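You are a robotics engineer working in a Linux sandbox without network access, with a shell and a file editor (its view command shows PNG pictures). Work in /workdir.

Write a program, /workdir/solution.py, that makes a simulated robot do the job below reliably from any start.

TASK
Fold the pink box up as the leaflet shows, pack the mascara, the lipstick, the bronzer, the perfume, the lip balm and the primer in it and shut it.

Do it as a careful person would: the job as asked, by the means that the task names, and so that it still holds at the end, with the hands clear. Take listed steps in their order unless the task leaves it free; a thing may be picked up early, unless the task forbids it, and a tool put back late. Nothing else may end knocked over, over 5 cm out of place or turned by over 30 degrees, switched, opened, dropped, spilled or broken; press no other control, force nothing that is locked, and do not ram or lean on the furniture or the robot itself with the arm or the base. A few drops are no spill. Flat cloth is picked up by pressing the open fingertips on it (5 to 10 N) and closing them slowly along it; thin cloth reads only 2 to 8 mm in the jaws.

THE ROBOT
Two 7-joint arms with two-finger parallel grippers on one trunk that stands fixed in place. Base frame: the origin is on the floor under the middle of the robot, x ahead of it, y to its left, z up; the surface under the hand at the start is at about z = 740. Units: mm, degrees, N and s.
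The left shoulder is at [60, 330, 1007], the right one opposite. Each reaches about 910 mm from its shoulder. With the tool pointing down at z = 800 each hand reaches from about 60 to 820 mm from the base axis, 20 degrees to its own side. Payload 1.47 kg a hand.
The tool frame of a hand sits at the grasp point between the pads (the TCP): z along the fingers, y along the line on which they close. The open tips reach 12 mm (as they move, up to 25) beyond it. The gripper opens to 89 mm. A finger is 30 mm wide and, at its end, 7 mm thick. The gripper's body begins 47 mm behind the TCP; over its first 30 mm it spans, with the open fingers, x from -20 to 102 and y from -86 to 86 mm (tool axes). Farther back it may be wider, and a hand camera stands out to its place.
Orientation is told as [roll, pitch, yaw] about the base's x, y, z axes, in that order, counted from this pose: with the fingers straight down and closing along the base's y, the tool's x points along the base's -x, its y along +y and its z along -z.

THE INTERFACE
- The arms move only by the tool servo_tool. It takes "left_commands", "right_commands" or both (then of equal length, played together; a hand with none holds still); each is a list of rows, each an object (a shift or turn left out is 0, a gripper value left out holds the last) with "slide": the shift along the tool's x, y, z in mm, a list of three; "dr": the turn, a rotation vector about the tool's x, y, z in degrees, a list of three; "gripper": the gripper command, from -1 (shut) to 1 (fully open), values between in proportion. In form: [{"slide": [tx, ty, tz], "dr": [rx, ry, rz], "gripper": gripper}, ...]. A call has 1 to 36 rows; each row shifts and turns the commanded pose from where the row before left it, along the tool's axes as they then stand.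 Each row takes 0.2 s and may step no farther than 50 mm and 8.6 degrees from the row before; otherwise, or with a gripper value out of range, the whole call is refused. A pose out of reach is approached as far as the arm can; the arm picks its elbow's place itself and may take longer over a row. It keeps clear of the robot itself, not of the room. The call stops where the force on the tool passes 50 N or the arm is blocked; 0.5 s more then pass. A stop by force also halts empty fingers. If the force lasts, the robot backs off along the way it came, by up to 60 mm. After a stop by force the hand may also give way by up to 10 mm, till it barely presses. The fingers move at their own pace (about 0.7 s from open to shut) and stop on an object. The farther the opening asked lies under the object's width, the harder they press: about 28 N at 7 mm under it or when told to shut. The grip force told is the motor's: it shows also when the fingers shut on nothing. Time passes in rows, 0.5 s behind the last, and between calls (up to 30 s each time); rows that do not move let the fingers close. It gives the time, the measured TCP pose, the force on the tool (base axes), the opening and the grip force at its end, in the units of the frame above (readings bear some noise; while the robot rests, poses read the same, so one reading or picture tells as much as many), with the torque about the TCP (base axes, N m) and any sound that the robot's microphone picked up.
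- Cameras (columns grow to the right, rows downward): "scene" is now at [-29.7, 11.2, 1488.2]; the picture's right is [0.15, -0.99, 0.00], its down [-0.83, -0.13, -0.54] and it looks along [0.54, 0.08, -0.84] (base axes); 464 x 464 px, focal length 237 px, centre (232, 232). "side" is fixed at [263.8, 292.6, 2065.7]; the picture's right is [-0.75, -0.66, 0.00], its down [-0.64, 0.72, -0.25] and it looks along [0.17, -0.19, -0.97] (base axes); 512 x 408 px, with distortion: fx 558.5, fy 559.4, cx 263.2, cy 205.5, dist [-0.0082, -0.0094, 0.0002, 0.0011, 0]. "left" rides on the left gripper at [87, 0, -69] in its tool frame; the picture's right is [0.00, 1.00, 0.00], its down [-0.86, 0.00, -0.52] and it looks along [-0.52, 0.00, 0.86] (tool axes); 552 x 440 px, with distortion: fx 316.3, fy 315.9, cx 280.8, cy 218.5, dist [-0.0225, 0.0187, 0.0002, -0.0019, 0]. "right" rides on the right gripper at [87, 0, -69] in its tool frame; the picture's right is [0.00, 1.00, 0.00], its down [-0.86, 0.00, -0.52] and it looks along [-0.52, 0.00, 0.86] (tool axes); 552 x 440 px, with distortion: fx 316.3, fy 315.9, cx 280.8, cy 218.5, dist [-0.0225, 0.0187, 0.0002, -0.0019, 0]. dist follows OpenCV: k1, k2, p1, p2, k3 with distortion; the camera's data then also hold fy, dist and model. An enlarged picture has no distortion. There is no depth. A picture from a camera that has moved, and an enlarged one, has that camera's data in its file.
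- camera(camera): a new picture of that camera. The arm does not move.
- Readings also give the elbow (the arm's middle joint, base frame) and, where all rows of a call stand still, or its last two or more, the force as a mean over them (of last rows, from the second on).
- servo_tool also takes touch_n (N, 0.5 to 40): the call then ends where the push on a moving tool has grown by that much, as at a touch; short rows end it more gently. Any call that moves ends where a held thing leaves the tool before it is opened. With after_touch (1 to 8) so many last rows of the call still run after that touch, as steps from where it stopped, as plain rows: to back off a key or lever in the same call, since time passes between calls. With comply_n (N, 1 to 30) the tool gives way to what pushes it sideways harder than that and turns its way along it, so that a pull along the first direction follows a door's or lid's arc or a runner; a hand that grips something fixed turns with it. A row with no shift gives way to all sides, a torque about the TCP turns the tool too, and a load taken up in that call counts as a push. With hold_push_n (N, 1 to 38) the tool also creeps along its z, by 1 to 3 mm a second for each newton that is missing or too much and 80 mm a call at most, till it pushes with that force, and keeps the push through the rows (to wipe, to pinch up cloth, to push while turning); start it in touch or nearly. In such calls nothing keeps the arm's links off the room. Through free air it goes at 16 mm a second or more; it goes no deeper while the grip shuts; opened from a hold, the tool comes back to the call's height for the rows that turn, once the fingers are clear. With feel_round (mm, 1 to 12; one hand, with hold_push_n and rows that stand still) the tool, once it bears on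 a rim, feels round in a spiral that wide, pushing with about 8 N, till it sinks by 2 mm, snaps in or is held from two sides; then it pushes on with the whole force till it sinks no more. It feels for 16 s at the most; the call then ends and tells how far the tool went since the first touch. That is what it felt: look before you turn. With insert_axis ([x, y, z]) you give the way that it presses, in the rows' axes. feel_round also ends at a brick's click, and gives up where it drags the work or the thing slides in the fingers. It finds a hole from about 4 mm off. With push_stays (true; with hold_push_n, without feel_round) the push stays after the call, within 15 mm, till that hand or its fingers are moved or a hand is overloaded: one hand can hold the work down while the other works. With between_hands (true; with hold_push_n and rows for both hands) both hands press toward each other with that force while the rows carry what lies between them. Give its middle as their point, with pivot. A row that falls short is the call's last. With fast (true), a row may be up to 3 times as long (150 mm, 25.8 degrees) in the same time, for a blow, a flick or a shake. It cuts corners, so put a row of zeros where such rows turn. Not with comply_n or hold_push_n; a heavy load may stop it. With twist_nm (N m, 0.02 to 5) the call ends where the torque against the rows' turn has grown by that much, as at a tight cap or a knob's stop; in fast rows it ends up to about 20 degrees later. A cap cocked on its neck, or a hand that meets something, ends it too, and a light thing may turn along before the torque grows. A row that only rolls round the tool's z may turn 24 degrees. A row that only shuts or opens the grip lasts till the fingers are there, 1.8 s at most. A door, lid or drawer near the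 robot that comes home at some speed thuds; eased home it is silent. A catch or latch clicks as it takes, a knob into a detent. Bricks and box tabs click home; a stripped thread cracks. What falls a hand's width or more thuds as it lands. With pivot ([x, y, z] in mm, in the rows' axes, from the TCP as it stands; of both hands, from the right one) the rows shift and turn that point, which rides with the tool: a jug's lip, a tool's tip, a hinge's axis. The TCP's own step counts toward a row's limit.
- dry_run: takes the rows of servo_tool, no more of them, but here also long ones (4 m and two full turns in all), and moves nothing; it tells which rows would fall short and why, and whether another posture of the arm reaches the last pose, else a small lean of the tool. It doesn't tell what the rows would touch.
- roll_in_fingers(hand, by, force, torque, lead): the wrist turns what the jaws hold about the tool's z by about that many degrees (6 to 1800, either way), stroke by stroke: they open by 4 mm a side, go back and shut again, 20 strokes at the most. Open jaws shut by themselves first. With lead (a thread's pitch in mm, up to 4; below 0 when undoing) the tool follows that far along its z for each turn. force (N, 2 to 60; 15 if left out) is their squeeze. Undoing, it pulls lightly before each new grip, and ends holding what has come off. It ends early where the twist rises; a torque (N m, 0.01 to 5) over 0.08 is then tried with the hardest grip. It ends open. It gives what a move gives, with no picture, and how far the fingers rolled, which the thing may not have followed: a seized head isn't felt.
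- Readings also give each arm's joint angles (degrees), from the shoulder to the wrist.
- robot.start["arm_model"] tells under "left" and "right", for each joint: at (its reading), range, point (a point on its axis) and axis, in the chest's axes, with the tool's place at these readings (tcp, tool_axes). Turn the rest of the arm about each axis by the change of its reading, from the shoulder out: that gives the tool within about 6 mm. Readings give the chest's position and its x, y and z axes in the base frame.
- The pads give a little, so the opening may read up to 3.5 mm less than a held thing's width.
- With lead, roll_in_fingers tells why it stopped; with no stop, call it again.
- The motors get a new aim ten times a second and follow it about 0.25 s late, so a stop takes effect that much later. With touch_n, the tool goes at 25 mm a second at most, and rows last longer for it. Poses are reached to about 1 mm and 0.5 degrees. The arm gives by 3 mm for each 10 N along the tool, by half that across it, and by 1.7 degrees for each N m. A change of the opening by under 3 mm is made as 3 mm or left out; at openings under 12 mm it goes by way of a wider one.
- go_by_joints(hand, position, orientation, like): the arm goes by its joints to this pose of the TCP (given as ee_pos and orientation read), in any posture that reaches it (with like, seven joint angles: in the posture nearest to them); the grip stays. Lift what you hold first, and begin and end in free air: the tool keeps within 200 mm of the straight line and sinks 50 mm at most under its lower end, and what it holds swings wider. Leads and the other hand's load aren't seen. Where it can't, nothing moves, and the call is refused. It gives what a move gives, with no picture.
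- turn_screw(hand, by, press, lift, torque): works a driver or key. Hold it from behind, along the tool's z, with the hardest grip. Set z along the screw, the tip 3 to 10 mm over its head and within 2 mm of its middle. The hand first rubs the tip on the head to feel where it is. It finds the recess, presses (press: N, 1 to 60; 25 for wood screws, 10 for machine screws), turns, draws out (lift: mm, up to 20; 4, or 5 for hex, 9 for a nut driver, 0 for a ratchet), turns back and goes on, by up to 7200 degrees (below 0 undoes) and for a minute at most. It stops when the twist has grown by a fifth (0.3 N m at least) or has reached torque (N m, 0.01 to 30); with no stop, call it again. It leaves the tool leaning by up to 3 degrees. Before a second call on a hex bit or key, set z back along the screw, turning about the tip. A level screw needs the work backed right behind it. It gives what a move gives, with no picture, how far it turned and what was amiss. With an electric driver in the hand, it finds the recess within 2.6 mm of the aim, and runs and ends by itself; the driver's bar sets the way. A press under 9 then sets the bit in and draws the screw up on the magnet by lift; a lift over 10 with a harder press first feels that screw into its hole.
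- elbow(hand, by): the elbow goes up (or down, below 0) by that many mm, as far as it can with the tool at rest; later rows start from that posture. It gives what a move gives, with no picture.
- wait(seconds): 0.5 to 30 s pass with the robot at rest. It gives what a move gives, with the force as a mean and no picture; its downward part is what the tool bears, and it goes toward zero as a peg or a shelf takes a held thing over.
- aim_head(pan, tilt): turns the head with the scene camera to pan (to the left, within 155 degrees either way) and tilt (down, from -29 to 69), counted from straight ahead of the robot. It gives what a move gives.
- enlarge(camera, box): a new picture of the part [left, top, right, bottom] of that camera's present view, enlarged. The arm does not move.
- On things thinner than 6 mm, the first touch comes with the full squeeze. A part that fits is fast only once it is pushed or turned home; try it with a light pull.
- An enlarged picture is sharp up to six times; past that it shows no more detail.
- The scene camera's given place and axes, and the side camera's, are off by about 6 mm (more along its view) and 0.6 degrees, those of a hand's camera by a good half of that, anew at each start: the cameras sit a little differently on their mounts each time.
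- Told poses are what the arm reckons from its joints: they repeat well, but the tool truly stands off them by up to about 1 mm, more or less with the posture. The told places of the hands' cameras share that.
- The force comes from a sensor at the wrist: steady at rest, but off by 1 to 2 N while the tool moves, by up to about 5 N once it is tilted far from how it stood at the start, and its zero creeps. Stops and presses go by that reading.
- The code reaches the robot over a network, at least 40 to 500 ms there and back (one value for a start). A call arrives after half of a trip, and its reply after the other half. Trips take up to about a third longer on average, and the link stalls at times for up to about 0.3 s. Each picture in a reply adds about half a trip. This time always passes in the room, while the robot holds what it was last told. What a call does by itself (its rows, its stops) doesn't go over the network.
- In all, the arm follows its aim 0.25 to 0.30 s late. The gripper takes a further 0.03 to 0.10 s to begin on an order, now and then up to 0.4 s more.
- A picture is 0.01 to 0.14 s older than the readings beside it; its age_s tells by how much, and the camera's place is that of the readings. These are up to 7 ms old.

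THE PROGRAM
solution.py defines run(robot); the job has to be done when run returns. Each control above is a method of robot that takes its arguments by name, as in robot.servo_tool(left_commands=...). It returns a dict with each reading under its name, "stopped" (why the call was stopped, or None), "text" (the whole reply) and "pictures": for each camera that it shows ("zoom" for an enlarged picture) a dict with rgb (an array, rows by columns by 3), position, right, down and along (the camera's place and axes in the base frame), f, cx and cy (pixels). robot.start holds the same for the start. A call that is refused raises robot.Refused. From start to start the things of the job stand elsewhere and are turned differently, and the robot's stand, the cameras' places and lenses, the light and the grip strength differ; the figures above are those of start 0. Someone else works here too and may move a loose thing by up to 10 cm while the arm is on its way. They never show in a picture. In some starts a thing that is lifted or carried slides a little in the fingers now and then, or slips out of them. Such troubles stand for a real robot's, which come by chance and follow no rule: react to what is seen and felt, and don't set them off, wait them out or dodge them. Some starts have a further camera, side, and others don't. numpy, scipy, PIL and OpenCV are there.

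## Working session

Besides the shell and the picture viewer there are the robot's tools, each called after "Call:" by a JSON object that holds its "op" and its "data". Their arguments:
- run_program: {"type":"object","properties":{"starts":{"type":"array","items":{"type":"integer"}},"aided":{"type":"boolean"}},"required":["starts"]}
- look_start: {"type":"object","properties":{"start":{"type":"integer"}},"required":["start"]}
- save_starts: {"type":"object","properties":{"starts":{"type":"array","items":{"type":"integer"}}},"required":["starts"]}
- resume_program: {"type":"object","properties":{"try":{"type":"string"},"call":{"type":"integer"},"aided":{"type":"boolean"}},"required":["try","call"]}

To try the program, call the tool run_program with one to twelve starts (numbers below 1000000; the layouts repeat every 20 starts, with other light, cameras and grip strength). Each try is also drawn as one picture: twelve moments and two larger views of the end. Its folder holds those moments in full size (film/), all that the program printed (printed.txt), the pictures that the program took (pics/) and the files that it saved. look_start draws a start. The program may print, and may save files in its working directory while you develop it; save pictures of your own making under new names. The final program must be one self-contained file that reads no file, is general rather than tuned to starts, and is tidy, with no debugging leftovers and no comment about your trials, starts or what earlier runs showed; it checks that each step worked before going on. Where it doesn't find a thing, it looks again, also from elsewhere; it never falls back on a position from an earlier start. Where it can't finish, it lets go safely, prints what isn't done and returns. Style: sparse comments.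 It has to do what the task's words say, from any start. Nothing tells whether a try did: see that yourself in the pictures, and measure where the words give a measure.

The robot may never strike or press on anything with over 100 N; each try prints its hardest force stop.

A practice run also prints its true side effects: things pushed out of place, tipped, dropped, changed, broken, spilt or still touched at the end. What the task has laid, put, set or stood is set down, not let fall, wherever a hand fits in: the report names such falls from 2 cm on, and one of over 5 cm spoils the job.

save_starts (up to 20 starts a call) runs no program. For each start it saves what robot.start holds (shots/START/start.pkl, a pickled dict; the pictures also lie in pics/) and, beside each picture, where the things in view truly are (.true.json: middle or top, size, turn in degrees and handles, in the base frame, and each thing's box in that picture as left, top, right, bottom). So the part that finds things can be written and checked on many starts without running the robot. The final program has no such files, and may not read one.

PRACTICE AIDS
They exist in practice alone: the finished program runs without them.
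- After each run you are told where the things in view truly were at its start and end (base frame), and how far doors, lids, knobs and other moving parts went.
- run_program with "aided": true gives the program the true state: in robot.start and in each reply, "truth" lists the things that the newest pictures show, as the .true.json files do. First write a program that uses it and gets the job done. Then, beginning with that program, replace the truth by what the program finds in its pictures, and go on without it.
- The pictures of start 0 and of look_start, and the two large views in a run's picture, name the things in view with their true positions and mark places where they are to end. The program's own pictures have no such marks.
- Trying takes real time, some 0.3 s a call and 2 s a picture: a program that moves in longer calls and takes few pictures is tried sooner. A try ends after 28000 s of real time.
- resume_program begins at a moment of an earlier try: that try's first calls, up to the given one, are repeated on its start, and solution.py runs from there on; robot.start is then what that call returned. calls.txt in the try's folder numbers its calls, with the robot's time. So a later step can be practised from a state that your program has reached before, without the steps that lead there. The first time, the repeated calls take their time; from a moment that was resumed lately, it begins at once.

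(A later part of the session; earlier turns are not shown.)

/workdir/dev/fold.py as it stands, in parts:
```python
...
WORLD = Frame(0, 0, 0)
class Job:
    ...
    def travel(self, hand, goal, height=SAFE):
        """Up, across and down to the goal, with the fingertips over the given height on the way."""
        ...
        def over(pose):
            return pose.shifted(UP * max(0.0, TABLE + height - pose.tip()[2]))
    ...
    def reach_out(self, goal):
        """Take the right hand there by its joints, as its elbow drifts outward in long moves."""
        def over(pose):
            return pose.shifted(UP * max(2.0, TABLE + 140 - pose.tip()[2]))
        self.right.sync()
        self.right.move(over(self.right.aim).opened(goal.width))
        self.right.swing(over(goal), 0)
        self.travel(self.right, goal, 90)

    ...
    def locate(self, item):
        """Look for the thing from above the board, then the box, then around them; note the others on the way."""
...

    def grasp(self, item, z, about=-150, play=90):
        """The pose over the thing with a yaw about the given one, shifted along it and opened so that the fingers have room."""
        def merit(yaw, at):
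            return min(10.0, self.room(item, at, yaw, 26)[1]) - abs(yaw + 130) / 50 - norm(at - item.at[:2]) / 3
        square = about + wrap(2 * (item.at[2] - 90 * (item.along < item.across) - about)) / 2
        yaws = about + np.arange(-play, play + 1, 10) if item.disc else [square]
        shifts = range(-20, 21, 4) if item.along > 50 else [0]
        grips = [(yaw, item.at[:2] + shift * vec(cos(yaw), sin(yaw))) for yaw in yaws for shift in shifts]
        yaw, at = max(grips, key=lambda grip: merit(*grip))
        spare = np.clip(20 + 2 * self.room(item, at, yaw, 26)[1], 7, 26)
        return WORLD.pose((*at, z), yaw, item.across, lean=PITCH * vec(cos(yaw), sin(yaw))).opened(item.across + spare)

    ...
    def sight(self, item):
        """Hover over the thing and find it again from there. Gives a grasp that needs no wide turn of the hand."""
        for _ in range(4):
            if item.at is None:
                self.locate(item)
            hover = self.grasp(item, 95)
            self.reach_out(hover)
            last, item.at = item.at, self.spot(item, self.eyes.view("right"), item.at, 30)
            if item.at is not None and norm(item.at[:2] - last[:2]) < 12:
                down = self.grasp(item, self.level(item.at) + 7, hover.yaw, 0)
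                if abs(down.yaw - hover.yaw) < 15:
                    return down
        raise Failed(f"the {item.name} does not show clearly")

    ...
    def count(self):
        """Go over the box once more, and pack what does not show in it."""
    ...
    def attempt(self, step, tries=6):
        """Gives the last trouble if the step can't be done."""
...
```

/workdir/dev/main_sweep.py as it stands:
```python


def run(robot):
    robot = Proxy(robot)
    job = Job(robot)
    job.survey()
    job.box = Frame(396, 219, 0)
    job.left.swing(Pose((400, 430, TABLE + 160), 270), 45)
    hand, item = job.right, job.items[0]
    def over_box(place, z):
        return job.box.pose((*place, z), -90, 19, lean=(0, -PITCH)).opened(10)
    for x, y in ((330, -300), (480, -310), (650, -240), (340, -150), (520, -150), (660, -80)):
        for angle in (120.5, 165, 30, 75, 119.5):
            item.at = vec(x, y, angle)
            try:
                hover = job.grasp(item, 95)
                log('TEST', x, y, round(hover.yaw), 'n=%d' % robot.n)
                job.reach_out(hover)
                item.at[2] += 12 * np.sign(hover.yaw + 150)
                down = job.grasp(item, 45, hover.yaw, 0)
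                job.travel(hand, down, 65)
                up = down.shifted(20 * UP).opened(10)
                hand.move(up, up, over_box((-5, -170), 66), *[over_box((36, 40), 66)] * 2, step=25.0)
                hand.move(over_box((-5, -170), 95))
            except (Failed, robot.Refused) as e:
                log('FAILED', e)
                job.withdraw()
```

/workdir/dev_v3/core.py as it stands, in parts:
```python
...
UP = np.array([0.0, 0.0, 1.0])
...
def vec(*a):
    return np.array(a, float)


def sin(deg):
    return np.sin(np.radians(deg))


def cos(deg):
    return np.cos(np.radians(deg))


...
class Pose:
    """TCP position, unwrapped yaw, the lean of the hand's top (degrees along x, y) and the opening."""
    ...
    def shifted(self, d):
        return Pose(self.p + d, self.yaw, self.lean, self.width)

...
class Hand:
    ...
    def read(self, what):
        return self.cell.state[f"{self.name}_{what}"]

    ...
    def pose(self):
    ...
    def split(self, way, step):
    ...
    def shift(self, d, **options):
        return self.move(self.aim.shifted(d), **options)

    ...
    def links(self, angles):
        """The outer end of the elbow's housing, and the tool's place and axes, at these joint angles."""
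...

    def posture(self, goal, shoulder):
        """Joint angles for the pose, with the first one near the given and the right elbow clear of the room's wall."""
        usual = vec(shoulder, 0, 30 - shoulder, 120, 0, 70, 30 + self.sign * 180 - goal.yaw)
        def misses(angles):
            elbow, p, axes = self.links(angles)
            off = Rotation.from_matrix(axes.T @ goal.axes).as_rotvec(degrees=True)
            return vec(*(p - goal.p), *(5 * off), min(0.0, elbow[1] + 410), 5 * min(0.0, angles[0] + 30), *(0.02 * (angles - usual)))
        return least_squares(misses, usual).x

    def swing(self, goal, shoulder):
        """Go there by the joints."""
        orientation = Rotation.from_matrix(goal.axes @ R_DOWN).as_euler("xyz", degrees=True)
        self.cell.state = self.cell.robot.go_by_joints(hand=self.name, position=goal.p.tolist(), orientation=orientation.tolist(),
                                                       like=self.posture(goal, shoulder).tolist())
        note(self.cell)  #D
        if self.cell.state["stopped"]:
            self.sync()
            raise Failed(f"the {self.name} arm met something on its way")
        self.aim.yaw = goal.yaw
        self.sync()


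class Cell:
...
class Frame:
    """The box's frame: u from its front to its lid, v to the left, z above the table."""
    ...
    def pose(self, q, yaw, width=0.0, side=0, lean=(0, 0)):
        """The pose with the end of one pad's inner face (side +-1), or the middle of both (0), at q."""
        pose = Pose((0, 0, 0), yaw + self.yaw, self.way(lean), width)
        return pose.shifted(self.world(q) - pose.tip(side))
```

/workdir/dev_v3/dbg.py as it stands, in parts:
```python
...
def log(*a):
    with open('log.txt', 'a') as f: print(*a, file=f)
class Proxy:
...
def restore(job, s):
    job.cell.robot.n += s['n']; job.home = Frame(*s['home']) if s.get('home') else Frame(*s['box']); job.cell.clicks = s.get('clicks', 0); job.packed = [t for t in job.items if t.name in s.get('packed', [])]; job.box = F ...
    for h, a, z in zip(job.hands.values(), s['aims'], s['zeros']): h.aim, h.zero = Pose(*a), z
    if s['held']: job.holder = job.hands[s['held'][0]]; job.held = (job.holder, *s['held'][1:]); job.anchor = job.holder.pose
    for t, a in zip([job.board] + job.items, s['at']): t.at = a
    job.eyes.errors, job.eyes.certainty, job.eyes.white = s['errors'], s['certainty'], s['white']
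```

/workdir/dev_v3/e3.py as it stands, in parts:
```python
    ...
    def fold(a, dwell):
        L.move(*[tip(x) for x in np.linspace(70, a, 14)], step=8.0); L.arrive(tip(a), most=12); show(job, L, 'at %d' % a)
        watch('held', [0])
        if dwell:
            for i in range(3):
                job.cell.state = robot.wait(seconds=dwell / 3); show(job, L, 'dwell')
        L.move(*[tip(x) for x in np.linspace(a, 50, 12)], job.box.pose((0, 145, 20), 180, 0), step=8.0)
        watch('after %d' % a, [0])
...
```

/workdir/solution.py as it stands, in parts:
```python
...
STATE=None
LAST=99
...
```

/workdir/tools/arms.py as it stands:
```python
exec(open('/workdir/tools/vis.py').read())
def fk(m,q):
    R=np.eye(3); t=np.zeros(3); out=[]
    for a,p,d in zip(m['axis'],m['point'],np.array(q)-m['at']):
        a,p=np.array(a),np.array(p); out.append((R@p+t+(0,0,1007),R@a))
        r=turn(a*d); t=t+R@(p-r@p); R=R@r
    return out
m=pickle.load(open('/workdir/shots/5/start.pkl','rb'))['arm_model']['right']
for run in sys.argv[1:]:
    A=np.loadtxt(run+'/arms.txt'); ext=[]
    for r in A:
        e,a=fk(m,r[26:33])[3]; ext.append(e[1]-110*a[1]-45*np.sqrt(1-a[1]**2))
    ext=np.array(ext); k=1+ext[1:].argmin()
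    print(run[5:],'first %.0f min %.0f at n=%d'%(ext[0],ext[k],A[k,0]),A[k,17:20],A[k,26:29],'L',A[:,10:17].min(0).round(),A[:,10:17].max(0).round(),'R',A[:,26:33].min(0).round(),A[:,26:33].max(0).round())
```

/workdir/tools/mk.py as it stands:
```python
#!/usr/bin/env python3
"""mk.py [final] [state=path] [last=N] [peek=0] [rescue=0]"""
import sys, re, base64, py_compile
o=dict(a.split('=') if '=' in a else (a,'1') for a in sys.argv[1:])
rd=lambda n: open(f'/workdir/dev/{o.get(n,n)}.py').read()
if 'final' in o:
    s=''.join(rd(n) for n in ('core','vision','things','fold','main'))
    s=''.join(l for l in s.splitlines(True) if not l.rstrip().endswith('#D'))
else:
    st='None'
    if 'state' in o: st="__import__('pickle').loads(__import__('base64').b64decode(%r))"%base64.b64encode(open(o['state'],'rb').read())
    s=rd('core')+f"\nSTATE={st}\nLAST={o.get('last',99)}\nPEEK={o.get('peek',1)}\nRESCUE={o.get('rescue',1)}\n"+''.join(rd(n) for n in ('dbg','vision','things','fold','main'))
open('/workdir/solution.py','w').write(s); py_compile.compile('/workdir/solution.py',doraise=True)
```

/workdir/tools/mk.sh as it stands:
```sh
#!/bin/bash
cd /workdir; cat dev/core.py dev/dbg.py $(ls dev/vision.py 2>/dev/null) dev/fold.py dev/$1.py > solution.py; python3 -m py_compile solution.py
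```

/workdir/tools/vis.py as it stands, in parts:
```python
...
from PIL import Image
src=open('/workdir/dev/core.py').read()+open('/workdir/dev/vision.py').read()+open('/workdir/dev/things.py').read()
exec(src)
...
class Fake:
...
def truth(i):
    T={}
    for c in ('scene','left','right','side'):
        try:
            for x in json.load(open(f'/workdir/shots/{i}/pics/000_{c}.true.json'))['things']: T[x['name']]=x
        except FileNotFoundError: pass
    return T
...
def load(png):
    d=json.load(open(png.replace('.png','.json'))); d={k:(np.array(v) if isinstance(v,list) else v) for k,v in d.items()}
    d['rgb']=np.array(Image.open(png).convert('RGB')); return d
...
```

Call:
{"op": "run_program", "data": {"starts": [5905,13,948], "aided": true}}

```text
start 5905: the program ran to its end; ended at 572 s after 219 calls; force stops 0; side effects: none; picture: runs/086_start5905/film.png
truly, at the start (base frame, mm): pink box middle [494.0, 175.0, 741.0], turned -73.0 degrees; mascara middle [503.0, -167.0, 757.0], turned 124.0 degrees; pink box inside top [496.0, 175.0, 743.0], turned -73.0 degrees; lipstick middle [447.0, -220.0, 758.0], turned 124.0 degrees; bronzer middle [592.0, -138.0, 757.0], turned 124.0 degrees; perfume middle [394.0, -142.0, 761.0], turned 124.0 degrees; lip balm middle [468.0, -77.0, 758.0], turned 124.0 degrees; primer middle [539.0, -57.0, 760.0], turned 124.0 degrees; small work board middle [496.0, -135.0, 744.0], turned 124.0 degrees; pink box inner wall middle [358.0, 132.0, 741.0], turned to 0.0 degrees (shut 90.0, open 0.0); pink box wall top middle [381.0, 139.0, 741.0], turned to -0.0 degrees (shut 90.0, open 0.0); pink box front wall middle [405.0, 147.0, 741.0], turned to -0.0 degrees (shut 90.0, open 0.0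); pink box right front ear middle [440.0, 29.0, 741.0], turned to -0.0 degrees (shut 90.0, open 0.0); pink box left front ear middle [366.0, 264.0, 741.0], turned to -0.0 degrees (shut 90.0, open 0.0); pink box right side middle [531.0, 57.0, 741.0], turned to 0.0 degrees (shut 90.0, open 0.0); pink box left side middle [457.0, 292.0, 741.0], turned to 0.0 degrees (shut 90.0, open 0.0)
truly, at the end (base frame, mm): pink box middle [494.0, 175.0, 741.0], turned -73.0 degrees; mascara middle [503.0, -167.0, 757.0], turned 124.0 degrees; pink box inside top [496.0, 175.0, 743.0], turned -73.0 degrees; lipstick middle [447.0, -220.0, 758.0], turned 124.0 degrees; bronzer middle [592.0, -138.0, 757.0], turned 124.0 degrees; perfume middle [419.0, -160.0, 761.0], turned 122.0 degrees; lip balm middle [468.0, -77.0, 758.0], turned 124.0 degrees; primer middle [539.0, -57.0, 760.0], turned 124.0 degrees; pink box right front ear middle [440.0, 29.0, 741.0], turned to -0.0 degrees (shut 90.0, open 0.0); pink box inner wall middle [358.0, 132.0, 741.0], turned to 0.0 degrees (shut 90.0, open 0.0); pink box wall top middle [381.0, 139.0, 741.0], turned to -0.0 degrees (shut 90.0, open 0.0); pink box front wall middle [405.0, 147.0, 741.0], turned to -0.0 degrees (shut 90.0, open 0.0); pink box right side middle [531.0, 57.0, 741.0], turned to 0.0 degrees (shut 90.0, open 0.0); pink box left side middle [457.0, 292.0, 741.0], turned to 0.0 degrees (shut 90.0, open 0.0); pink box left front ear middle [366.0, 264.0, 741.0], turned to -0.0 degrees (shut 90.0, open 0.0); small work board middle [496.0, -135.0, 744.0], turned 124.0 degrees
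truly, parts that move: pink box inner wall turns from 90 (shut) to 0 (open) degrees: 0 at the start, 0 to 0 on the way, 0 at the end; pink box wall top turns from 90 (shut) to 0 (open) degrees: -0 at the start, -0 to -0 on the way, -0 at the end; pink box front wall turns from 90 (shut) to 0 (open) degrees: -0 at the start, -0 to -0 on the way, -0 at the end; pink box right front ear turns from 90 (shut) to 0 (open) degrees: -0 at the start, -0 to -0 on the way, -0 at the end; pink box left front ear turns from 90 (shut) to 0 (open) degrees: -0 at the start, -0 to -0 on the way, -0 at the end; pink box right side turns from 90 (shut) to 0 (open) degrees: 0 at the start, 0 to 0 on the way, 0 at the end; pink box left side turns from 90 (shut) to 0 (open) degrees: 0 at the start, 0 to 0 on the way, 0 at the end; pink box back wall turns from 90 (shut) to 0 (open) degrees: -0 at the start, -0 to -0 on the way, -0 at the end

start 13: the program ran to its end; ended at 523 s after 218 calls; force stops 0; side effects: none; picture: runs/086_start13/film.png
truly, at the start (base frame, mm): pink box middle [443.0, 120.0, 741.0], turned -92.0 degrees; mascara middle [431.0, -206.0, 757.0], turned 152.0 degrees; pink box inside top [444.0, 120.0, 743.0], turned -92.0 degrees; lipstick middle [406.0, -279.0, 758.0], turned 152.0 degrees; bronzer middle [497.0, -139.0, 757.0], turned 152.0 degrees; perfume middle [323.0, -234.0, 761.0], turned 152.0 degrees; lip balm middle [359.0, -142.0, 758.0], turned 152.0 degrees; primer middle [413.0, -92.0, 760.0], turned 152.0 degrees; pink box back wall middle [536.0, 116.0, 741.0], turned to -0.0 degrees (shut 90.0, open 0.0); pink box right back ear middle [530.0, -7.0, 741.0], turned to 0.0 degrees (shut 90.0, open 0.0); pink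 box right side middle [437.0, -3.0, 741.0], turned to 0.0 degrees (shut 90.0, open 0.0); pink box lid middle [624.0, 112.0, 741.0], turned to 0.0 degrees (shut 90.0, open 0.0); pink box right lid wing middle [622.0, -1.0, 741.0], turned to 0.0 degrees (shut 90.0, open 0.0); pink box front wall middle [349.0, 124.0, 741.0], turned to -0.0 degrees (shut 90.0, open 0.0); pink box left back ear middle [541.0, 239.0, 741.0], turned to 0.0 degrees (shut 90.0, open 0.0); pink box left side middle [448.0, 243.0, 741.0], turned to 0.0 degrees (shut 90.0, open 0.0)
truly, at the end (base frame, mm): pink box middle [443.0, 120.0, 741.0], turned -92.0 degrees; mascara middle [431.0, -206.0, 757.0], turned 152.0 degrees; pink box inside top [444.0, 120.0, 743.0], turned -92.0 degrees; lipstick middle [406.0, -279.0, 758.0], turned 152.0 degrees; bronzer middle [497.0, -139.0, 757.0], turned 152.0 degrees; perfume middle [323.0, -234.0, 761.0], turned 152.0 degrees; lip balm middle [359.0, -142.0, 758.0], turned 152.0 degrees; primer middle [413.0, -92.0, 760.0], turned 152.0 degrees; pink box right front ear middle [342.0, 1.0, 741.0], turned to -0.0 degrees (shut 90.0, open 0.0); pink box right side middle [437.0, -3.0, 741.0], turned to 0.0 degrees (shut 90.0, open 0.0); pink box front wall middle [349.0, 124.0, 741.0], turned to -0.0 degrees (shut 90.0, open 0.0); pink box wall top middle [325.0, 125.0, 741.0], turned to -0.0 degrees (shut 90.0, open 0.0); pink box inner wall middle [300.0, 126.0, 741.0], turned to 0.0 degrees (shut 90.0, open 0.0); pink box right back ear middle [530.0, -7.0, 741.0], turned to 0.0 degrees (shut 90.0, open 0.0); pink box back wall middle [536.0, 116.0, 741.0], turned to -0.0 degrees (shut 90.0, open 0.0); pink box left front ear middle [353.0,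 247.0, 741.0], turned to -0.0 degrees (shut 90.0, open 0.0)
truly, parts that move: pink box back wall turns from 90 (shut) to 0 (open) degrees: -0 at the start, -0 to -0 on the way, -0 at the end; pink box right back ear turns from 90 (shut) to 0 (open) degrees: 0 at the start, 0 to 0 on the way, 0 at the end; pink box right side turns from 90 (shut) to 0 (open) degrees: 0 at the start, 0 to 0 on the way, 0 at the end; pink box lid turns from 90 (shut) to 0 (open) degrees: 0 at the start, 0 to 0 on the way, 0 at the end; pink box right lid wing turns from 90 (shut) to 0 (open) degrees: 0 at the start, 0 to 0 on the way, 0 at the end; pink box front wall turns from 90 (shut) to 0 (open) degrees: -0 at the start, -0 to -0 on the way, -0 at the end; pink box left back ear turns from 90 (shut) to 0 (open) degrees: 0 at the start, 0 to 0 on the way, 0 at the end; pink box left side turns from 90 (shut) to 0 (open) degrees: 0 at the start, 0 to 0 on the way, 0 at the end

start 948: the program ran to its end; ended at 513 s after 218 calls; force stops 0; side effects: none; picture: runs/086_start948/film.png
truly, at the start (base frame, mm): pink box middle [489.0, 184.0, 741.0], turned -75.0 degrees; mascara middle [470.0, -104.0, 757.0], turned -98.0 degrees; pink box inside top [490.0, 185.0, 743.0], turned -75.0 degrees; lipstick middle [547.0, -103.0, 758.0], turned -98.0 degrees; bronzer middle [385.0, -65.0, 757.0], turned -98.0 degrees; perfume middle [533.0, -196.0, 761.0], turned -98.0 degrees; lip balm middle [435.0, -194.0, 758.0], turned -98.0 degrees; primer middle [369.0, -160.0, 760.0], turned -98.0 degrees; pink box front wall middle [399.0, 160.0, 741.0], turned to -0.0 degrees (shut 90.0, open 0.0); pink box wall top middle [375.0, 154.0, 741.0], turned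 to -0.0 degrees (shut 90.0, open 0.0); small work board middle [454.0, -132.0, 744.0], turned -98.0 degrees; pink box inner wall middle [351.0, 148.0, 741.0], turned to 0.0 degrees (shut 90.0, open 0.0); pink box right front ear middle [428.0, 41.0, 741.0], turned to -0.0 degrees (shut 90.0, open 0.0); pink box right side middle [521.0, 65.0, 741.0], turned to 0.0 degrees (shut 90.0, open 0.0); pink box left front ear middle [365.0, 279.0, 741.0], turned to -0.0 degrees (shut 90.0, open 0.0); pink box back wall middle [579.0, 209.0, 741.0], turned to -0.0 degrees (shut 90.0, open 0.0)
truly, at the end (base frame, mm): pink box middle [489.0, 184.0, 741.0], turned -75.0 degrees; mascara middle [470.0, -104.0, 757.0], turned -98.0 degrees; pink box inside top [490.0, 185.0, 743.0], turned -75.0 degrees; lipstick middle [547.0, -103.0, 758.0], turned -98.0 degrees; bronzer middle [385.0, -65.0, 757.0], turned -98.0 degrees; perfume middle [533.0, -196.0, 761.0], turned -98.0 degrees; lip balm middle [435.0, -194.0, 758.0], turned -98.0 degrees; primer middle [369.0, -160.0, 760.0], turned -98.0 degrees; pink box right front ear middle [428.0, 41.0, 741.0], turned to -0.0 degrees (shut 90.0, open 0.0); pink box wall top middle [375.0, 154.0, 741.0], turned to -0.0 degrees (shut 90.0, open 0.0); pink box inner wall middle [351.0, 148.0, 741.0], turned to 0.0 degrees (shut 90.0, open 0.0); pink box front wall middle [399.0, 160.0, 741.0], turned to -0.0 degrees (shut 90.0, open 0.0); pink box right side middle [521.0, 65.0, 741.0], turned to 0.0 degrees (shut 90.0, open 0.0); pink box left side middle [457.0, 303.0, 741.0], turned to 0.0 degrees (shut 90.0, open 0.0); small work board middle [454.0, -132.0, 744.0], turned -98.0 degrees; pink box left front ear middle [365.0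, 279.0, 741.0], turned to -0.0 degrees (shut 90.0, open 0.0)
truly, parts that move: pink box front wall turns from 90 (shut) to 0 (open) degrees: -0 at the start, -0 to -0 on the way, -0 at the end; pink box wall top turns from 90 (shut) to 0 (open) degrees: -0 at the start, -0 to -0 on the way, -0 at the end; pink box inner wall turns from 90 (shut) to 0 (open) degrees: 0 at the start, 0 to 0 on the way, 0 at the end; pink box right front ear turns from 90 (shut) to 0 (open) degrees: -0 at the start, -0 to -0 on the way, -0 at the end; pink box right side turns from 90 (shut) to 0 (open) degrees: 0 at the start, 0 to 0 on the way, 0 at the end; pink box left front ear turns from 90 (shut) to 0 (open) degrees: -0 at the start, -0 to -0 on the way, -0 at the end; pink box back wall turns from 90 (shut) to 0 (open) degrees: -0 at the start, -0 to -0 on the way, -0 at the end; pink box lid turns from 90 (shut) to 0 (open) degrees: 0 at the start, 0 to 0 on the way, 0 at the end
```

```bash
cd /workdir && for r in runs/086_start*; do echo == $r; grep -B1 -E "FAILED|#" $r/log.txt | grep -v '^--' | cut -c1-170 | head -40; done; python3 tools/arms.py runs/086_start* | cut -c1-120
```

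```text
== runs/086_start13
== runs/086_start5905
TEST 480 -310 -60 n=69
   # the right forearm leant on something, up to 34 N
   # the right forearm leant on something, up to 48 N
== runs/086_start948
086_start13 first -329 min -467 at n=74 [ 484.2 -314.5  809.3] [-19.8  13.3  17.9] L [  12.   10.  -34.   96. -171.  -55
086_start5905 first -483 min -477 at n=74 [ 485.  -313.4  813.4] [-27.5  13.5  25.9] L [ -2. -18. -19.  87.  -6.  51.  1
086_start948 first -476 min -467 at n=75 [ 483.7 -314.7  808.8] [-19.8  13.2  17.8] L [ -2. -18. -19.  90.  -5.  51.  10
```

```bash
cd /workdir && cat > tools/t25.py <<'E'
exec(open('/workdir/tools/arms.py').read().split('for run in')[0])
for run in sys.argv[1:]:
    A=np.loadtxt(run+'/arms.txt'); T=[l.split() for l in open(run+'/log.txt') if l.startswith('TEST')]
    N=[int(t[4][2:]) for t in T]+[10**6]; line=''
    for k,t in enumerate(T):
        rows=A[(A[:,0]>N[k])&(A[:,0]<=N[k+1])][1:]
        ext=[(lambda e,a:e[1]-110*a[1]-45*np.sqrt(1-a[1]**2))(*fk(m,r[26:33])[3]) for r in rows]
        if k and t[1:3]!=T[k-1][1:3]: print(line); line=''
        line+=(line=='')*('%s %s: '%tuple(t[1:3]))+' %s>%.0f@%d(j7 %.0f)'%(t[3],min(ext),np.argmin(ext),rows[:,32].max())
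    print(line)
print(m['range'])
E
python3 tools/t25.py runs/086_start5905 runs/086_start948
```

```text
330 -300:  -240>-424@0(j7 91) -195>-425@1(j7 34) -150>-440@3(j7 -32) -105>-437@3(j7 -32) -60>-433@3(j7 -30)
480 -310:  -240>-451@3(j7 104) -195>-443@3(j7 53) -150>-442@3(j7 -27) -105>-462@3(j7 -26) -60>-477@3(j7 -28)
650 -240:  -240>-418@5(j7 99) -195>-418@0(j7 47) -150>-417@0(j7 -32) -105>-418@4(j7 -39) -60>-415@0(j7 -42)
340 -150:  -240>-424@0(j7 123) -195>-439@0(j7 71) -150>-438@0(j7 -16) -105>-431@0(j7 -30) -60>-432@0(j7 -31)
520 -150:  -240>-440@5(j7 119) -195>-432@1(j7 78) -150>-463@3(j7 7) -105>-423@0(j7 -43) -60>-422@0(j7 -38)
660 -80:  -240>-443@6(j7 111) -195>-422@5(j7 70) -150>-415@0(j7 2) -105>-431@3(j7 -27) -60>-417@1(j7 -30)
330 -300:  -240>-423@0(j7 91) -195>-424@1(j7 34) -150>-444@3(j7 -32) -105>-438@3(j7 -31) -60>-433@3(j7 -30)
480 -310:  -240>-450@3(j7 104) -195>-443@3(j7 53) -150>-442@3(j7 -26) -105>-464@4(j7 -27) -60>-467@3(j7 -30)
650 -240:  -240>-419@0(j7 99) -195>-419@0(j7 48) -150>-417@0(j7 -31) -105>-420@2(j7 -39) -60>-415@0(j7 -42)
340 -150:  -240>-422@0(j7 123) -195>-438@0(j7 70) -150>-439@0(j7 -16) -105>-431@0(j7 -30) -60>-432@0(j7 -31)
520 -150:  -240>-438@5(j7 120) -195>-431@1(j7 78) -150>-465@4(j7 7) -105>-423@0(j7 -42) -60>-419@0(j7 -37)
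660 -80:  -240>-444@5(j7 111) -195>-423@5(j7 70) -150>-416@0(j7 2) -105>-431@2(j7 -27) -60>-418@1(j7 -30)
[[-175.0, 175.0], [-116.0, 118.0], [-175.0, 175.0], [-3.0, 181.0], [-175.0, 175.0], [-95.0, 178.0], [-175.0, 175.0]]
```

```bash
cd /workdir && python3 tools/arms.py runs/075_start* runs/077_start* runs/080_start* runs/083_start* | cut -c1-100; python3 - <<'E'
import numpy as np
np.set_printoptions(precision=0,suppress=True,linewidth=200)
A=np.loadtxt('runs/086_start5905/arms.txt'); T=[l.split() for l in open('runs/086_start5905/log.txt') if l.startswith('TEST')]
for key in (['520','-150','-150'],['480','-310','-105']):
    n=[int(t[4][2:]) for t in T if t[1:4]==key][0]
    print(A[(A[:,0]>n)&(A[:,0]<=n+8)][:,[0]+list(range(17,33))])
E
```

```text
075_start30 first -475 min -450 at n=393 [ 481.9 -205.6  777.7] [-14.2  12.3  28.5] L [   8.  -63. -
075_start31 first -466 min -463 at n=386 [ 502.4 -174.3  778. ] [-19.1  18.   34.6] L [   5.  -67. -
075_start33 first -332 min -439 at n=358 [ 321.9 -239.5  777.8] [  8.2 -15.1  14.9] L [   7.  -63. -
075_start34 first -463 min -440 at n=412 [ 467.4 -195.   777.5] [-8.3 10.2 25.5] L [   2.  -61. -146
075_start35 first -479 min -462 at n=327 [ 521.3 -188.9  778.5] [-16.3  19.3  30.3] L [   5.  -62. -
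075_start36 first -478 min -461 at n=334 [ 522.8 -204.1  779.7] [-16.4  18.6  29.9] L [  11.  -64. -
075_start37 first -479 min -451 at n=377 [ 520.8 -198.1  777.8] [-10.4  18.5  25.6] L [   6.  -62. -
075_start38 first -436 min -452 at n=358 [ 515.5 -192.7  777.8] [-11.6  17.4  25.8] L [   6.  -67. -
077_start1259 first -479 min -449 at n=353 [397.7  42.6 904.3] [-31.4  20.4  79. ] L [   5.  -62. -1
077_start342 first -317 min -455 at n=387 [ 534.9 -218.9  779.1] [-10.9  18.9  21.5] L [   5.  -62. 
077_start443 first -467 min -432 at n=394 [ 384.3 -134.6  900.3] [  5.2 -22.5  24.6] L [   5.  -62. 
077_start645 first -321 min -436 at n=328 [ 442.9 -214.7  779.1] [-6.9  8.5 26.5] L [   6.  -62. -14
077_start746 first -532 min -476 at n=322 [ 532.3 -269.3  779.8] [-23.5  17.7  28.2] L [   5.  -65. 
077_start948 first -476 min -451 at n=388 [ 525.5 -196.6  777.6] [-9.9 18.7 24.1] L [   4.  -62. -14
080_start2010 first -461 min -448 at n=408 [ 480.4 -204.9  778.9] [-13.1  11.7  27.7] L [   6.  -62.
080_start2111 first -475 min -452 at n=372 [ 501.1 -175.6  778. ] [-13.   16.5  29.4] L [   5.  -67.
080_start2213 first -286 min -440 at n=376 [ 319.9 -240.2  777.9] [  8.  -15.6  14.7] L [   7.  -62.
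080_start2314 first -312 min -440 at n=392 [ 467.3 -194.9  779.1] [-8.6  9.9 25.7] L [   4.  -63. -1
080_start2415 first -477 min -461 at n=326 [ 521.8 -188.8  779.2] [-15.9  19.2  30. ] L [   6.  -62.
080_start2516 first -478 min -469 at n=333 [ 524.  -204.2  779.3] [-19.8  19.7  33.2] L [   1.  -61.
080_start443 first -467 min -434 at n=396 [ 383.7 -132.8  900. ] [  6.6 -22.3  23.7] L [   4.  -62. 
080_start948 first -476 min -449 at n=403 [ 492.1 -167.9  778.3] [-12.   15.5  29.7] L [   4.  -61. 
083_start5905 first -483 min -436 at n=331 [ 443.2 -213.7  779.5] [-6.2  8.4 26. ] L [   4.  -62. -1
[[ 162.  392.   42.  905.    0.   14.  -90.  141. -312. 1293.  -24.   10.   71.  127.    1.   39.  -45.]
 [ 163.  516. -154.  902.    0.   14. -150.  108. -311. 1300.  -33.   -0.   53.  133.    4.   33.  -13.]
 [ 164.  514. -152.  860.   -0.   14. -150.  142. -331. 1293.  -31.    8.   51.  135.   -7.   26.   -4.]
 [ 165.  515. -153.  828.    0.   14. -150.  169. -341. 1284.  -26.   13.   45.  136.  -18.   22.    3.]
 [ 166.  515. -153.  809.    0.   14. -150.  184. -344. 1277.  -22.   16.   41.  136.  -22.   19.    7.]
 [ 167.  433.  253.  830.   -0.   14.  -90.  273. -183. 1155.   27.   52.   42.   79.  -31.   49.  -19.]
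 [ 168.  391.   43.  860.    0.   14.  -90.  193. -329. 1273.  -21.   21.   68.  129.  -17.   33.  -33.]
 [ 169.  392.   42.  904.    0.   14.  -90.  166. -333. 1285.  -31.   16.   78.  127.  -10.   40.  -38.]]
[[  63.  392.   43.  905.    0.   14.  -90.  120. -291. 1296.    3.    5.   43.  127.   10.   40.  -52.]
 [  64.  479. -315.  903.    0.   14. -105.   81. -317. 1304.  -27.   -7.   23.  136.   22.   50.  -93.]
 [  65.  478. -317.  859.    0.   14. -105.  104. -329. 1301.  -27.   -2.   23.  140.   22.   42.  -95.]
 [  66.  480. -316.  827.    0.   14.  -93.  134. -344. 1295.  -26.    5.   23.  138.   20.   39. -106.]
 [  67.  480. -316.  810.    0.   14.  -93.  146. -349. 1291.  -26.    8.   23.  138.   19.   36. -106.]
 [  68.  430.  252.  831.    0.   14.  -90.  245. -167. 1174.   36.   47.   27.   81.  -16.   45.  -26.]
 [  69.  390.   42.  860.    0.   14.  -90.  149. -288. 1288.    4.   10.   42.  130.    6.   32.  -50.]
 [  70.  391.   42.  904.    0.   14.  -90.  120. -291. 1296.    3.    5.   43.  127.   11.   40.  -53.]]
```

```bash
cd /workdir && python3 - <<'E'
def edit(p,*pairs):
    s=open(p).read()
    for old,new in pairs:
        assert s.count(old)==1, old
        s=s.replace(old,new)
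    open(p,'w').write(s)
edit('dev/core.py',
('''    def posture(self, goal, shoulder):
        """Joint angles for the pose, with the first one near the given and the right elbow clear of the room's wall."""''',
'''    def posture(self, goal, shoulder, descent):
        """Joint angles for the pose, the first near the given, that keep the right elbow off the room's wall through the descent."""'''),
('''        def misses(angles):
            elbow, p, axes = self.links(angles)
            off = Rotation.from_matrix(axes.T @ goal.axes).as_rotvec(degrees=True)
            return vec(*(p - goal.p), ''','''        def misses(angles, place):
            elbow, p, axes = self.links(angles)
            off = Rotation.from_matrix(axes.T @ goal.axes).as_rotvec(degrees=True)
            return vec(*(p - place), '''),
('''        return least_squares(misses, usual).x
''','''        def high_and_low(x):
            return vec(*misses(x[:7], goal.p), *misses(vec(x[0], *x[7:]), goal.p - descent * UP))
        return least_squares(high_and_low, vec(*usual, *usual[1:]), max_nfev=40).x[:7]
'''),
('def swing(self, goal, shoulder):','def swing(self, goal, shoulder, descent=0.0):'),
('self.posture(goal, shoulder).tolist()','self.posture(goal, shoulder, descent).tolist()'))
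edit('dev/fold.py',
('self.right.swing(over(goal), 0)','self.right.swing(over(goal), 0, 125.0)'),
('about=-150, play=90','about=-160, play=90'),
('abs(down.yaw - hover.yaw) < 15','abs(down.yaw - hover.yaw) < 9'))
E
cat > tools/t26.py <<'E'
exec(open('/workdir/tools/arms.py').read().split('for run in')[0])
st=pickle.load(open('/workdir/shots/5/start.pkl','rb')); cell=Cell(Fake(st)); h=cell.right
old={}; exec(open('/workdir/final_v3.py').read(),old); oc=old['Cell'](Fake(st))
def ext(q):
    e,a=fk(m,q)[3]; return e[1]-110*a[1]-45*np.sqrt(1-a[1]**2)
def exact(q,g,fix):
    def f(x):
        a=vec(q[0],*x[1:]) if fix else x
        _,p,ax=h.links(a); return vec(*(p-g.p),*(5*Rotation.from_matrix(ax.T@g.axes).as_rotvec(degrees=True)),*(0.01*(x-q)))
    x=least_squares(f,q).x; return vec(q[0],*x[1:]) if fix else x
T=[]
for x,y in ((330,-300),(410,-290),(480,-310),(532,-269),(650,-240),(340,-150),(440,-200),(520,-200),(520,-150),(580,-120),(660,-80),(420,-40),(400,220)):
    line=f'{x} {y}:'
    for yaw in (-250,-205,-160,-115,-70):
        g=Frame(0,0,0).pose((x,y,140),yaw,19,lean=14*vec(cos(yaw),sin(yaw))); res=[]
        for which in (0,1):
            t=time.time(); q=h.posture(g,0,125.0) if which else oc.right.posture(g,0); T.append(time.time()-t)
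            q=exact(q,g,False); res.append('%4.0f/j%3.0f'%(min(ext(q),ext(exact(q,g.shifted(-125*UP),True))),q[0]))
        line+='  '+' > '.join(res)
    print(line)
print('time old/new',np.max(T[::2]),np.max(T[1::2]),np.mean(T[1::2]))
for hand,o,g,s in ((cell.left,oc.left,Pose((600,190,1020),180),45),(h,oc.right,Pose((605,-135,1020),-180),65),(h,oc.right,Pose((560,-180,1020),-180),65)):
    print(hand.posture(g,s,0.0),o.posture(g,s))
E
python3 tools/t26.py
```

```text
330 -300:  -431/j -2 > -422/j -8  -433/j -3 > -421/j -8  -421/j -6 > -421/j -6  -426/j -9 > -416/j-16  -431/j-12 > -415/j-30
410 -290:  -437/j -7 > -438/j-30  -437/j -7 > -429/j-30  -434/j -9 > -426/j-30  -437/j-15 > -435/j-30  -450/j-25 > -452/j-30
480 -310:  -470/j-28 > -445/j 13  -454/j-19 > -446/j -9  -454/j-22 > -449/j-14  -471/j-30 > -445/j  0  -488/j-31 > -454/j 71
532 -269:  -420/j 40 > -420/j 40  -489/j-30 > -440/j 16  -487/j-31 > -443/j 14  -492/j-30 > -421/j 78  -415/j 35 > -415/j 34
650 -240:  -422/j  5 > -422/j  5  -419/j 11 > -419/j 11  -416/j 15 > -416/j 15  -414/j 14 > -414/j 14  -415/j 11 > -415/j 11
340 -150:  -420/j  6 > -420/j  5  -437/j 10 > -425/j  5  -436/j  7 > -436/j  7  -431/j  3 > -431/j  3  -427/j -0 > -427/j -0
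440 -200:  -430/j -3 > -428/j -0  -433/j -2 > -431/j  1  -434/j -4 > -434/j -2  -438/j-10 > -436/j -7  -462/j-26 > -438/j  3
520 -200:  -427/j  3 > -427/j  3  -491/j-30 > -432/j  7  -488/j-30 > -436/j  8  -491/j-30 > -434/j 87  -417/j 30 > -417/j 30
520 -150:  -420/j  3 > -416/j  7  -430/j -1 > -425/j  4  -496/j-30 > -430/j  4  -424/j 45 > -424/j 43  -422/j 16 > -422/j 15
580 -120:  -402/j 10 > -398/j 12  -418/j  4 > -413/j  9  -428/j  1 > -425/j  3  -425/j  5 > -425/j  5  -424/j  5 > -424/j  5
660 -80:  -360/j 19 > -358/j 19  -389/j 13 > -384/j 15  -413/j  6 > -407/j  8  -428/j -0 > -424/j  1  -421/j  1 > -420/j  2
420 -40:  -391/j 13 > -388/j 18  -404/j  7 > -404/j 14  -412/j  4 > -416/j 12  -417/j  5 > -417/j  5  -418/j  1 > -418/j  1
400 220:  -190/j 56 > -190/j 55  -232/j 50 > -231/j 51  -274/j 42 > -271/j 46  -299/j 35 > -294/j 40  -298/j 32 > -295/j 34
time old/new 0.04202556610107422 0.2595508098602295 0.07683762770432692
[ 30.8  16.7 -19.4  88.    5.6  76.2  10.8] [ 30.8  16.7 -19.4  88.    5.6  76.2  10.8]
[ 45.1  23.4 -33.   81.4  12.7  78.9  11.9] [ 45.1  23.4 -33.   81.4  12.7  78.9  11.9]
[ 52.5  10.8 -39.4  97.7   7.1  74.   11.6] [ 52.5  10.8 -39.4  97.7   7.1  74.   11.6]/workdir/tools/t26.py:5: RuntimeWarning: invalid value encountered in sqrt
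  e,a=fk(m,q)[3]; return e[1]-110*a[1]-45*np.sqrt(1-a[1]**2)
```

```bash
cd /workdir && sed -i 's/((330, -300), (480, -310), (650, -240), (340, -150), (520, -150), (660, -80))/((410, -290), (480, -310), (532, -269), (520, -200), (520, -150), (450, -200), (570, -230))/; s/(120.5, 165, 30, 75, 119.5)/(110.5, 155, 20, 65, 109.5)/; s/12 \* np.sign(hover.yaw + 150)/4 * np.sign(hover.yaw + 170)/' dev/main_sweep.py && python3 tools/mk.py main=main_sweep peek=0 rescue=0
```

```text
(no output)
```

Call:
{"op": "run_program", "data": {"starts": [5905], "aided": true}}

```text
start 5905: the program ran to its end; ended at 655 s after 253 calls; force stops 0; side effects: none; picture: runs/087_start5905/film.png
truly, at the start (base frame, mm): pink box middle [494.0, 175.0, 741.0], turned -73.0 degrees; mascara middle [503.0, -167.0, 757.0], turned 124.0 degrees; pink box inside top [496.0, 175.0, 743.0], turned -73.0 degrees; lipstick middle [447.0, -220.0, 758.0], turned 124.0 degrees; bronzer middle [592.0, -138.0, 757.0], turned 124.0 degrees; perfume middle [394.0, -142.0, 761.0], turned 124.0 degrees; lip balm middle [468.0, -77.0, 758.0], turned 124.0 degrees; primer middle [539.0, -57.0, 760.0], turned 124.0 degrees; small work board middle [496.0, -135.0, 744.0], turned 124.0 degrees; pink box inner wall middle [358.0, 132.0, 741.0], turned to 0.0 degrees (shut 90.0, open 0.0); pink box wall top middle [381.0, 139.0, 741.0], turned to -0.0 degrees (shut 90.0, open 0.0); pink box front wall middle [405.0, 147.0, 741.0], turned to -0.0 degrees (shut 90.0, open 0.0); pink box right front ear middle [440.0, 29.0, 741.0], turned to -0.0 degrees (shut 90.0, open 0.0); pink box left front ear middle [366.0, 264.0, 741.0], turned to -0.0 degrees (shut 90.0, open 0.0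); pink box right side middle [531.0, 57.0, 741.0], turned to 0.0 degrees (shut 90.0, open 0.0); pink box left side middle [457.0, 292.0, 741.0], turned to 0.0 degrees (shut 90.0, open 0.0)
truly, at the end (base frame, mm): pink box middle [494.0, 175.0, 741.0], turned -73.0 degrees; mascara middle [503.0, -167.0, 757.0], turned 124.0 degrees; pink box inside top [496.0, 175.0, 743.0], turned -73.0 degrees; lipstick middle [447.0, -220.0, 758.0], turned 124.0 degrees; bronzer middle [592.0, -138.0, 757.0], turned 124.0 degrees; perfume middle [394.0, -142.0, 761.0], turned 124.0 degrees; lip balm middle [468.0, -77.0, 758.0], turned 124.0 degrees; primer middle [539.0, -57.0, 760.0], turned 124.0 degrees; pink box right front ear middle [440.0, 29.0, 741.0], turned to -0.0 degrees (shut 90.0, open 0.0); pink box inner wall middle [358.0, 132.0, 741.0], turned to 0.0 degrees (shut 90.0, open 0.0); pink box wall top middle [381.0, 139.0, 741.0], turned to -0.0 degrees (shut 90.0, open 0.0); pink box front wall middle [405.0, 147.0, 741.0], turned to -0.0 degrees (shut 90.0, open 0.0); pink box right side middle [531.0, 57.0, 741.0], turned to 0.0 degrees (shut 90.0, open 0.0); pink box left side middle [457.0, 292.0, 741.0], turned to 0.0 degrees (shut 90.0, open 0.0); pink box left front ear middle [366.0, 264.0, 741.0], turned to -0.0 degrees (shut 90.0, open 0.0); small work board middle [496.0, -135.0, 744.0], turned 124.0 degrees
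truly, parts that move: pink box inner wall turns from 90 (shut) to 0 (open) degrees: 0 at the start, 0 to 0 on the way, 0 at the end; pink box wall top turns from 90 (shut) to 0 (open) degrees: -0 at the start, -0 to -0 on the way, -0 at the end; pink box front wall turns from 90 (shut) to 0 (open) degrees: -0 at the start, -0 to -0 on the way, -0 at the end; pink box right front ear turns from 90 (shut) to 0 (open) degrees: -0 at the start, -0 to -0 on the way, -0 at the end; pink box left front ear turns from 90 (shut) to 0 (open) degrees: -0 at the start, -0 to -0 on the way, -0 at the end; pink box right side turns from 90 (shut) to 0 (open) degrees: 0 at the start, 0 to 0 on the way, 0 at the end; pink box left side turns from 90 (shut) to 0 (open) degrees: 0 at the start, 0 to 0 on the way, 0 at the end; pink box back wall turns from 90 (shut) to 0 (open) degrees: -0 at the start, -0 to -0 on the way, -0 at the end
```

```bash
cd /workdir && for r in runs/087_start*; do echo == $r; grep -B1 -E "FAILED|#" $r/log.txt | grep -v '^--' | cut -c1-170 | head -40; done; python3 tools/t25.py runs/087_start5905
```

```text
== runs/087_start5905
410 -290:  -250>-428@5(j7 97) -205>-426@5(j7 30) -160>-417@5(j7 -22) -115>-421@3(j7 -24) -70>-437@3(j7 -25)
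480 -310:  -250>-443@0(j7 102) -205>-441@3(j7 55) -160>-441@4(j7 -28) -115>-447@0(j7 -36) -70>-453@0(j7 -61)
532 -269:  -250>-418@0(j7 97) -205>-439@0(j7 57) -160>-443@0(j7 -18) -115>-426@0(j7 -58) -70>-415@0(j7 -48)
520 -200:  -250>-426@0(j7 115) -205>-434@3(j7 74) -160>-436@0(j7 -5) -115>-432@0(j7 -58) -70>-419@0(j7 -45)
520 -150:  -250>-435@5(j7 120) -205>-427@1(j7 79) -160>-437@3(j7 7) -115>-424@0(j7 -44) -70>-422@0(j7 -38)
450 -200:  -250>-429@0(j7 118) -205>-430@3(j7 75) -160>-431@3(j7 -8) -115>-434@4(j7 -30) -70>-440@0(j7 -36)
570 -230:  -250>-420@1(j7 107) -205>-423@0(j7 56) -160>-420@0(j7 -16) -115>-415@0(j7 -45) -70>-416@0(j7 -42)
[[-175.0, 175.0], [-116.0, 118.0], [-175.0, 175.0], [-3.0, 181.0], [-175.0, 175.0], [-95.0, 178.0], [-175.0, 175.0]]
```

```bash
cd /workdir && cat > dev/main_crowd.py <<'E'


def run(robot):
    robot = Proxy(robot)
    job = Job(robot)
    steps = job.steps()
    restore(job, STATE)
    mascara, lipstick = job.items[:2]
    job.locate(mascara)
    hover = job.grasp(mascara, 95)
    job.reach_out(hover)
    robot.camera(camera="right")
    a, b = (vec(*robot.truth[n]["centre"][:2]) for n in ("mascara", "lipstick"))
    d = vec(-sin(hover.yaw), cos(hover.yaw))
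    d *= np.sign((b - a) @ d)
    gap = (b - a) @ d - 19.5
    job.travel(job.right, WORLD.pose((*(a - 24 * d), 13), hover.yaw), 65)
    job.right.shift((24 - 9.5 - 7 + gap - LAST) * vec(*d, 0), step=5.0)
    job.right.shift(-6 * vec(*d, 0))
    job.right.shift(100 * UP)
    robot.camera(camera="right")
    log("SET", [robot.truth.get(n, {}).get(k) for n in ("mascara", "lipstick") for k in ("centre", "yaw")])
    mascara.at = None
    for what, step in steps[15:17]:
        log("STEP", what, job.attempt(step))
E
python3 tools/mk.py main=main_crowd state=runs/083_start5905/state15.pkl last=9 peek=0 rescue=0
```

```text
(no output)
```

Call:
{"op": "resume_program", "data": {"try": "083_start5905", "call": 304, "aided": true}}

```text
start 5905: the program ran to its end; ended at 1057 s after 259 calls; force stops 0; side effects: box mascara is still touched; picture: runs/088_start5905/film.png
truly, at the start (base frame, mm): pink box middle [494.0, 175.0, 741.0], turned -73.0 degrees; mascara middle [503.0, -167.0, 757.0], turned 124.0 degrees; pink box inside top [496.0, 175.0, 743.0], turned -73.0 degrees; lipstick middle [447.0, -220.0, 758.0], turned 124.0 degrees; bronzer middle [592.0, -138.0, 757.0], turned 124.0 degrees; perfume middle [394.0, -142.0, 761.0], turned 124.0 degrees; lip balm middle [468.0, -77.0, 758.0], turned 124.0 degrees; primer middle [539.0, -57.0, 760.0], turned 124.0 degrees; small work board middle [496.0, -135.0, 744.0], turned 124.0 degrees; pink box inner wall middle [358.0, 132.0, 741.0], turned to 0.0 degrees (shut 90.0, open 0.0); pink box wall top middle [381.0, 139.0, 741.0], turned to -0.0 degrees (shut 90.0, open 0.0); pink box front wall middle [405.0, 147.0, 741.0], turned to -0.0 degrees (shut 90.0, open 0.0); pink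 box right front ear middle [440.0, 29.0, 741.0], turned to -0.0 degrees (shut 90.0, open 0.0); pink box left front ear middle [366.0, 264.0, 741.0], turned to -0.0 degrees (shut 90.0, open 0.0); pink box right side middle [531.0, 57.0, 741.0], turned to 0.0 degrees (shut 90.0, open 0.0); pink box left side middle [457.0, 292.0, 741.0], turned to 0.0 degrees (shut 90.0, open 0.0)
truly, at the end (base frame, mm): pink box middle [396.0, 217.0, 741.0], turned -89.0 degrees; mascara middle [460.0, -197.0, 758.0], turned 124.0 degrees; pink box inside top [397.0, 217.0, 743.0], turned -89.0 degrees; lipstick middle [449.0, -219.0, 758.0], turned 124.0 degrees; bronzer middle [592.0, -138.0, 757.0], turned 124.0 degrees; perfume middle [394.0, -142.0, 761.0], turned 124.0 degrees; lip balm middle [468.0, -77.0, 758.0], turned 124.0 degrees; primer middle [539.0, -57.0, 760.0], turned 124.0 degrees; small work board middle [496.0, -135.0, 744.0], turned 124.0 degrees; pink box left side middle [394.0, 318.0, 763.0], turned to 89.4 degrees (shut 90.0, open 0.0); pink box left back ear middle [462.0, 295.0, 763.0], turned to 90.0 degrees (shut 90.0, open 0.0); pink box left front ear middle [326.0, 290.0, 763.0], turned to 89.5 degrees (shut 90.0, open 0.0); pink box left lid wing middle [549.0, 316.0, 818.0], turned to 91.0 degrees (shut 90.0, open 0.0); pink box wall top middle [327.0, 215.0, 784.0], turned to 92.4 degrees (shut 90.0, open 0.0); pink box inner wall middle [331.0, 215.0, 763.0], turned to 86.6 degrees (shut 90.0, open 0.0); pink box front wall middle [324.0, 215.0, 763.0], turned to 89.3 degrees (shut 90.0, open 0.0)
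truly, parts that move: pink box inner wall turns from 90 (shut) to 0 (open) degrees: 0 at the start, -1.4 to 111.7 on the way, 86.6 at the end; pink box wall top turns from 90 (shut) to 0 (open) degrees: -0 at the start, -0 to 92.5 on the way, 92.4 at the end; pink box front wall turns from 90 (shut) to 0 (open) degrees: -0 at the start, -0 to 90.7 on the way, 89.3 at the end; pink box right front ear turns from 90 (shut) to 0 (open) degrees: -0 at the start, -11.3 to 172 on the way, 89.5 at the end; pink box left front ear turns from 90 (shut) to 0 (open) degrees: -0 at the start, -10.8 to 172 on the way, 89.5 at the end; pink box right side turns from 90 (shut) to 0 (open) degrees: 0 at the start, 0 to 140.4 on the way, 90.3 at the end; pink box left side turns from 90 (shut) to 0 (open) degrees: 0 at the start, 0 to 140.3 on the way, 89.4 at the end; pink box back wall turns from 90 (shut) to 0 (open) degrees: -0 at the start, -0.1 to 87.1 on the way, 34.3 at the end
```

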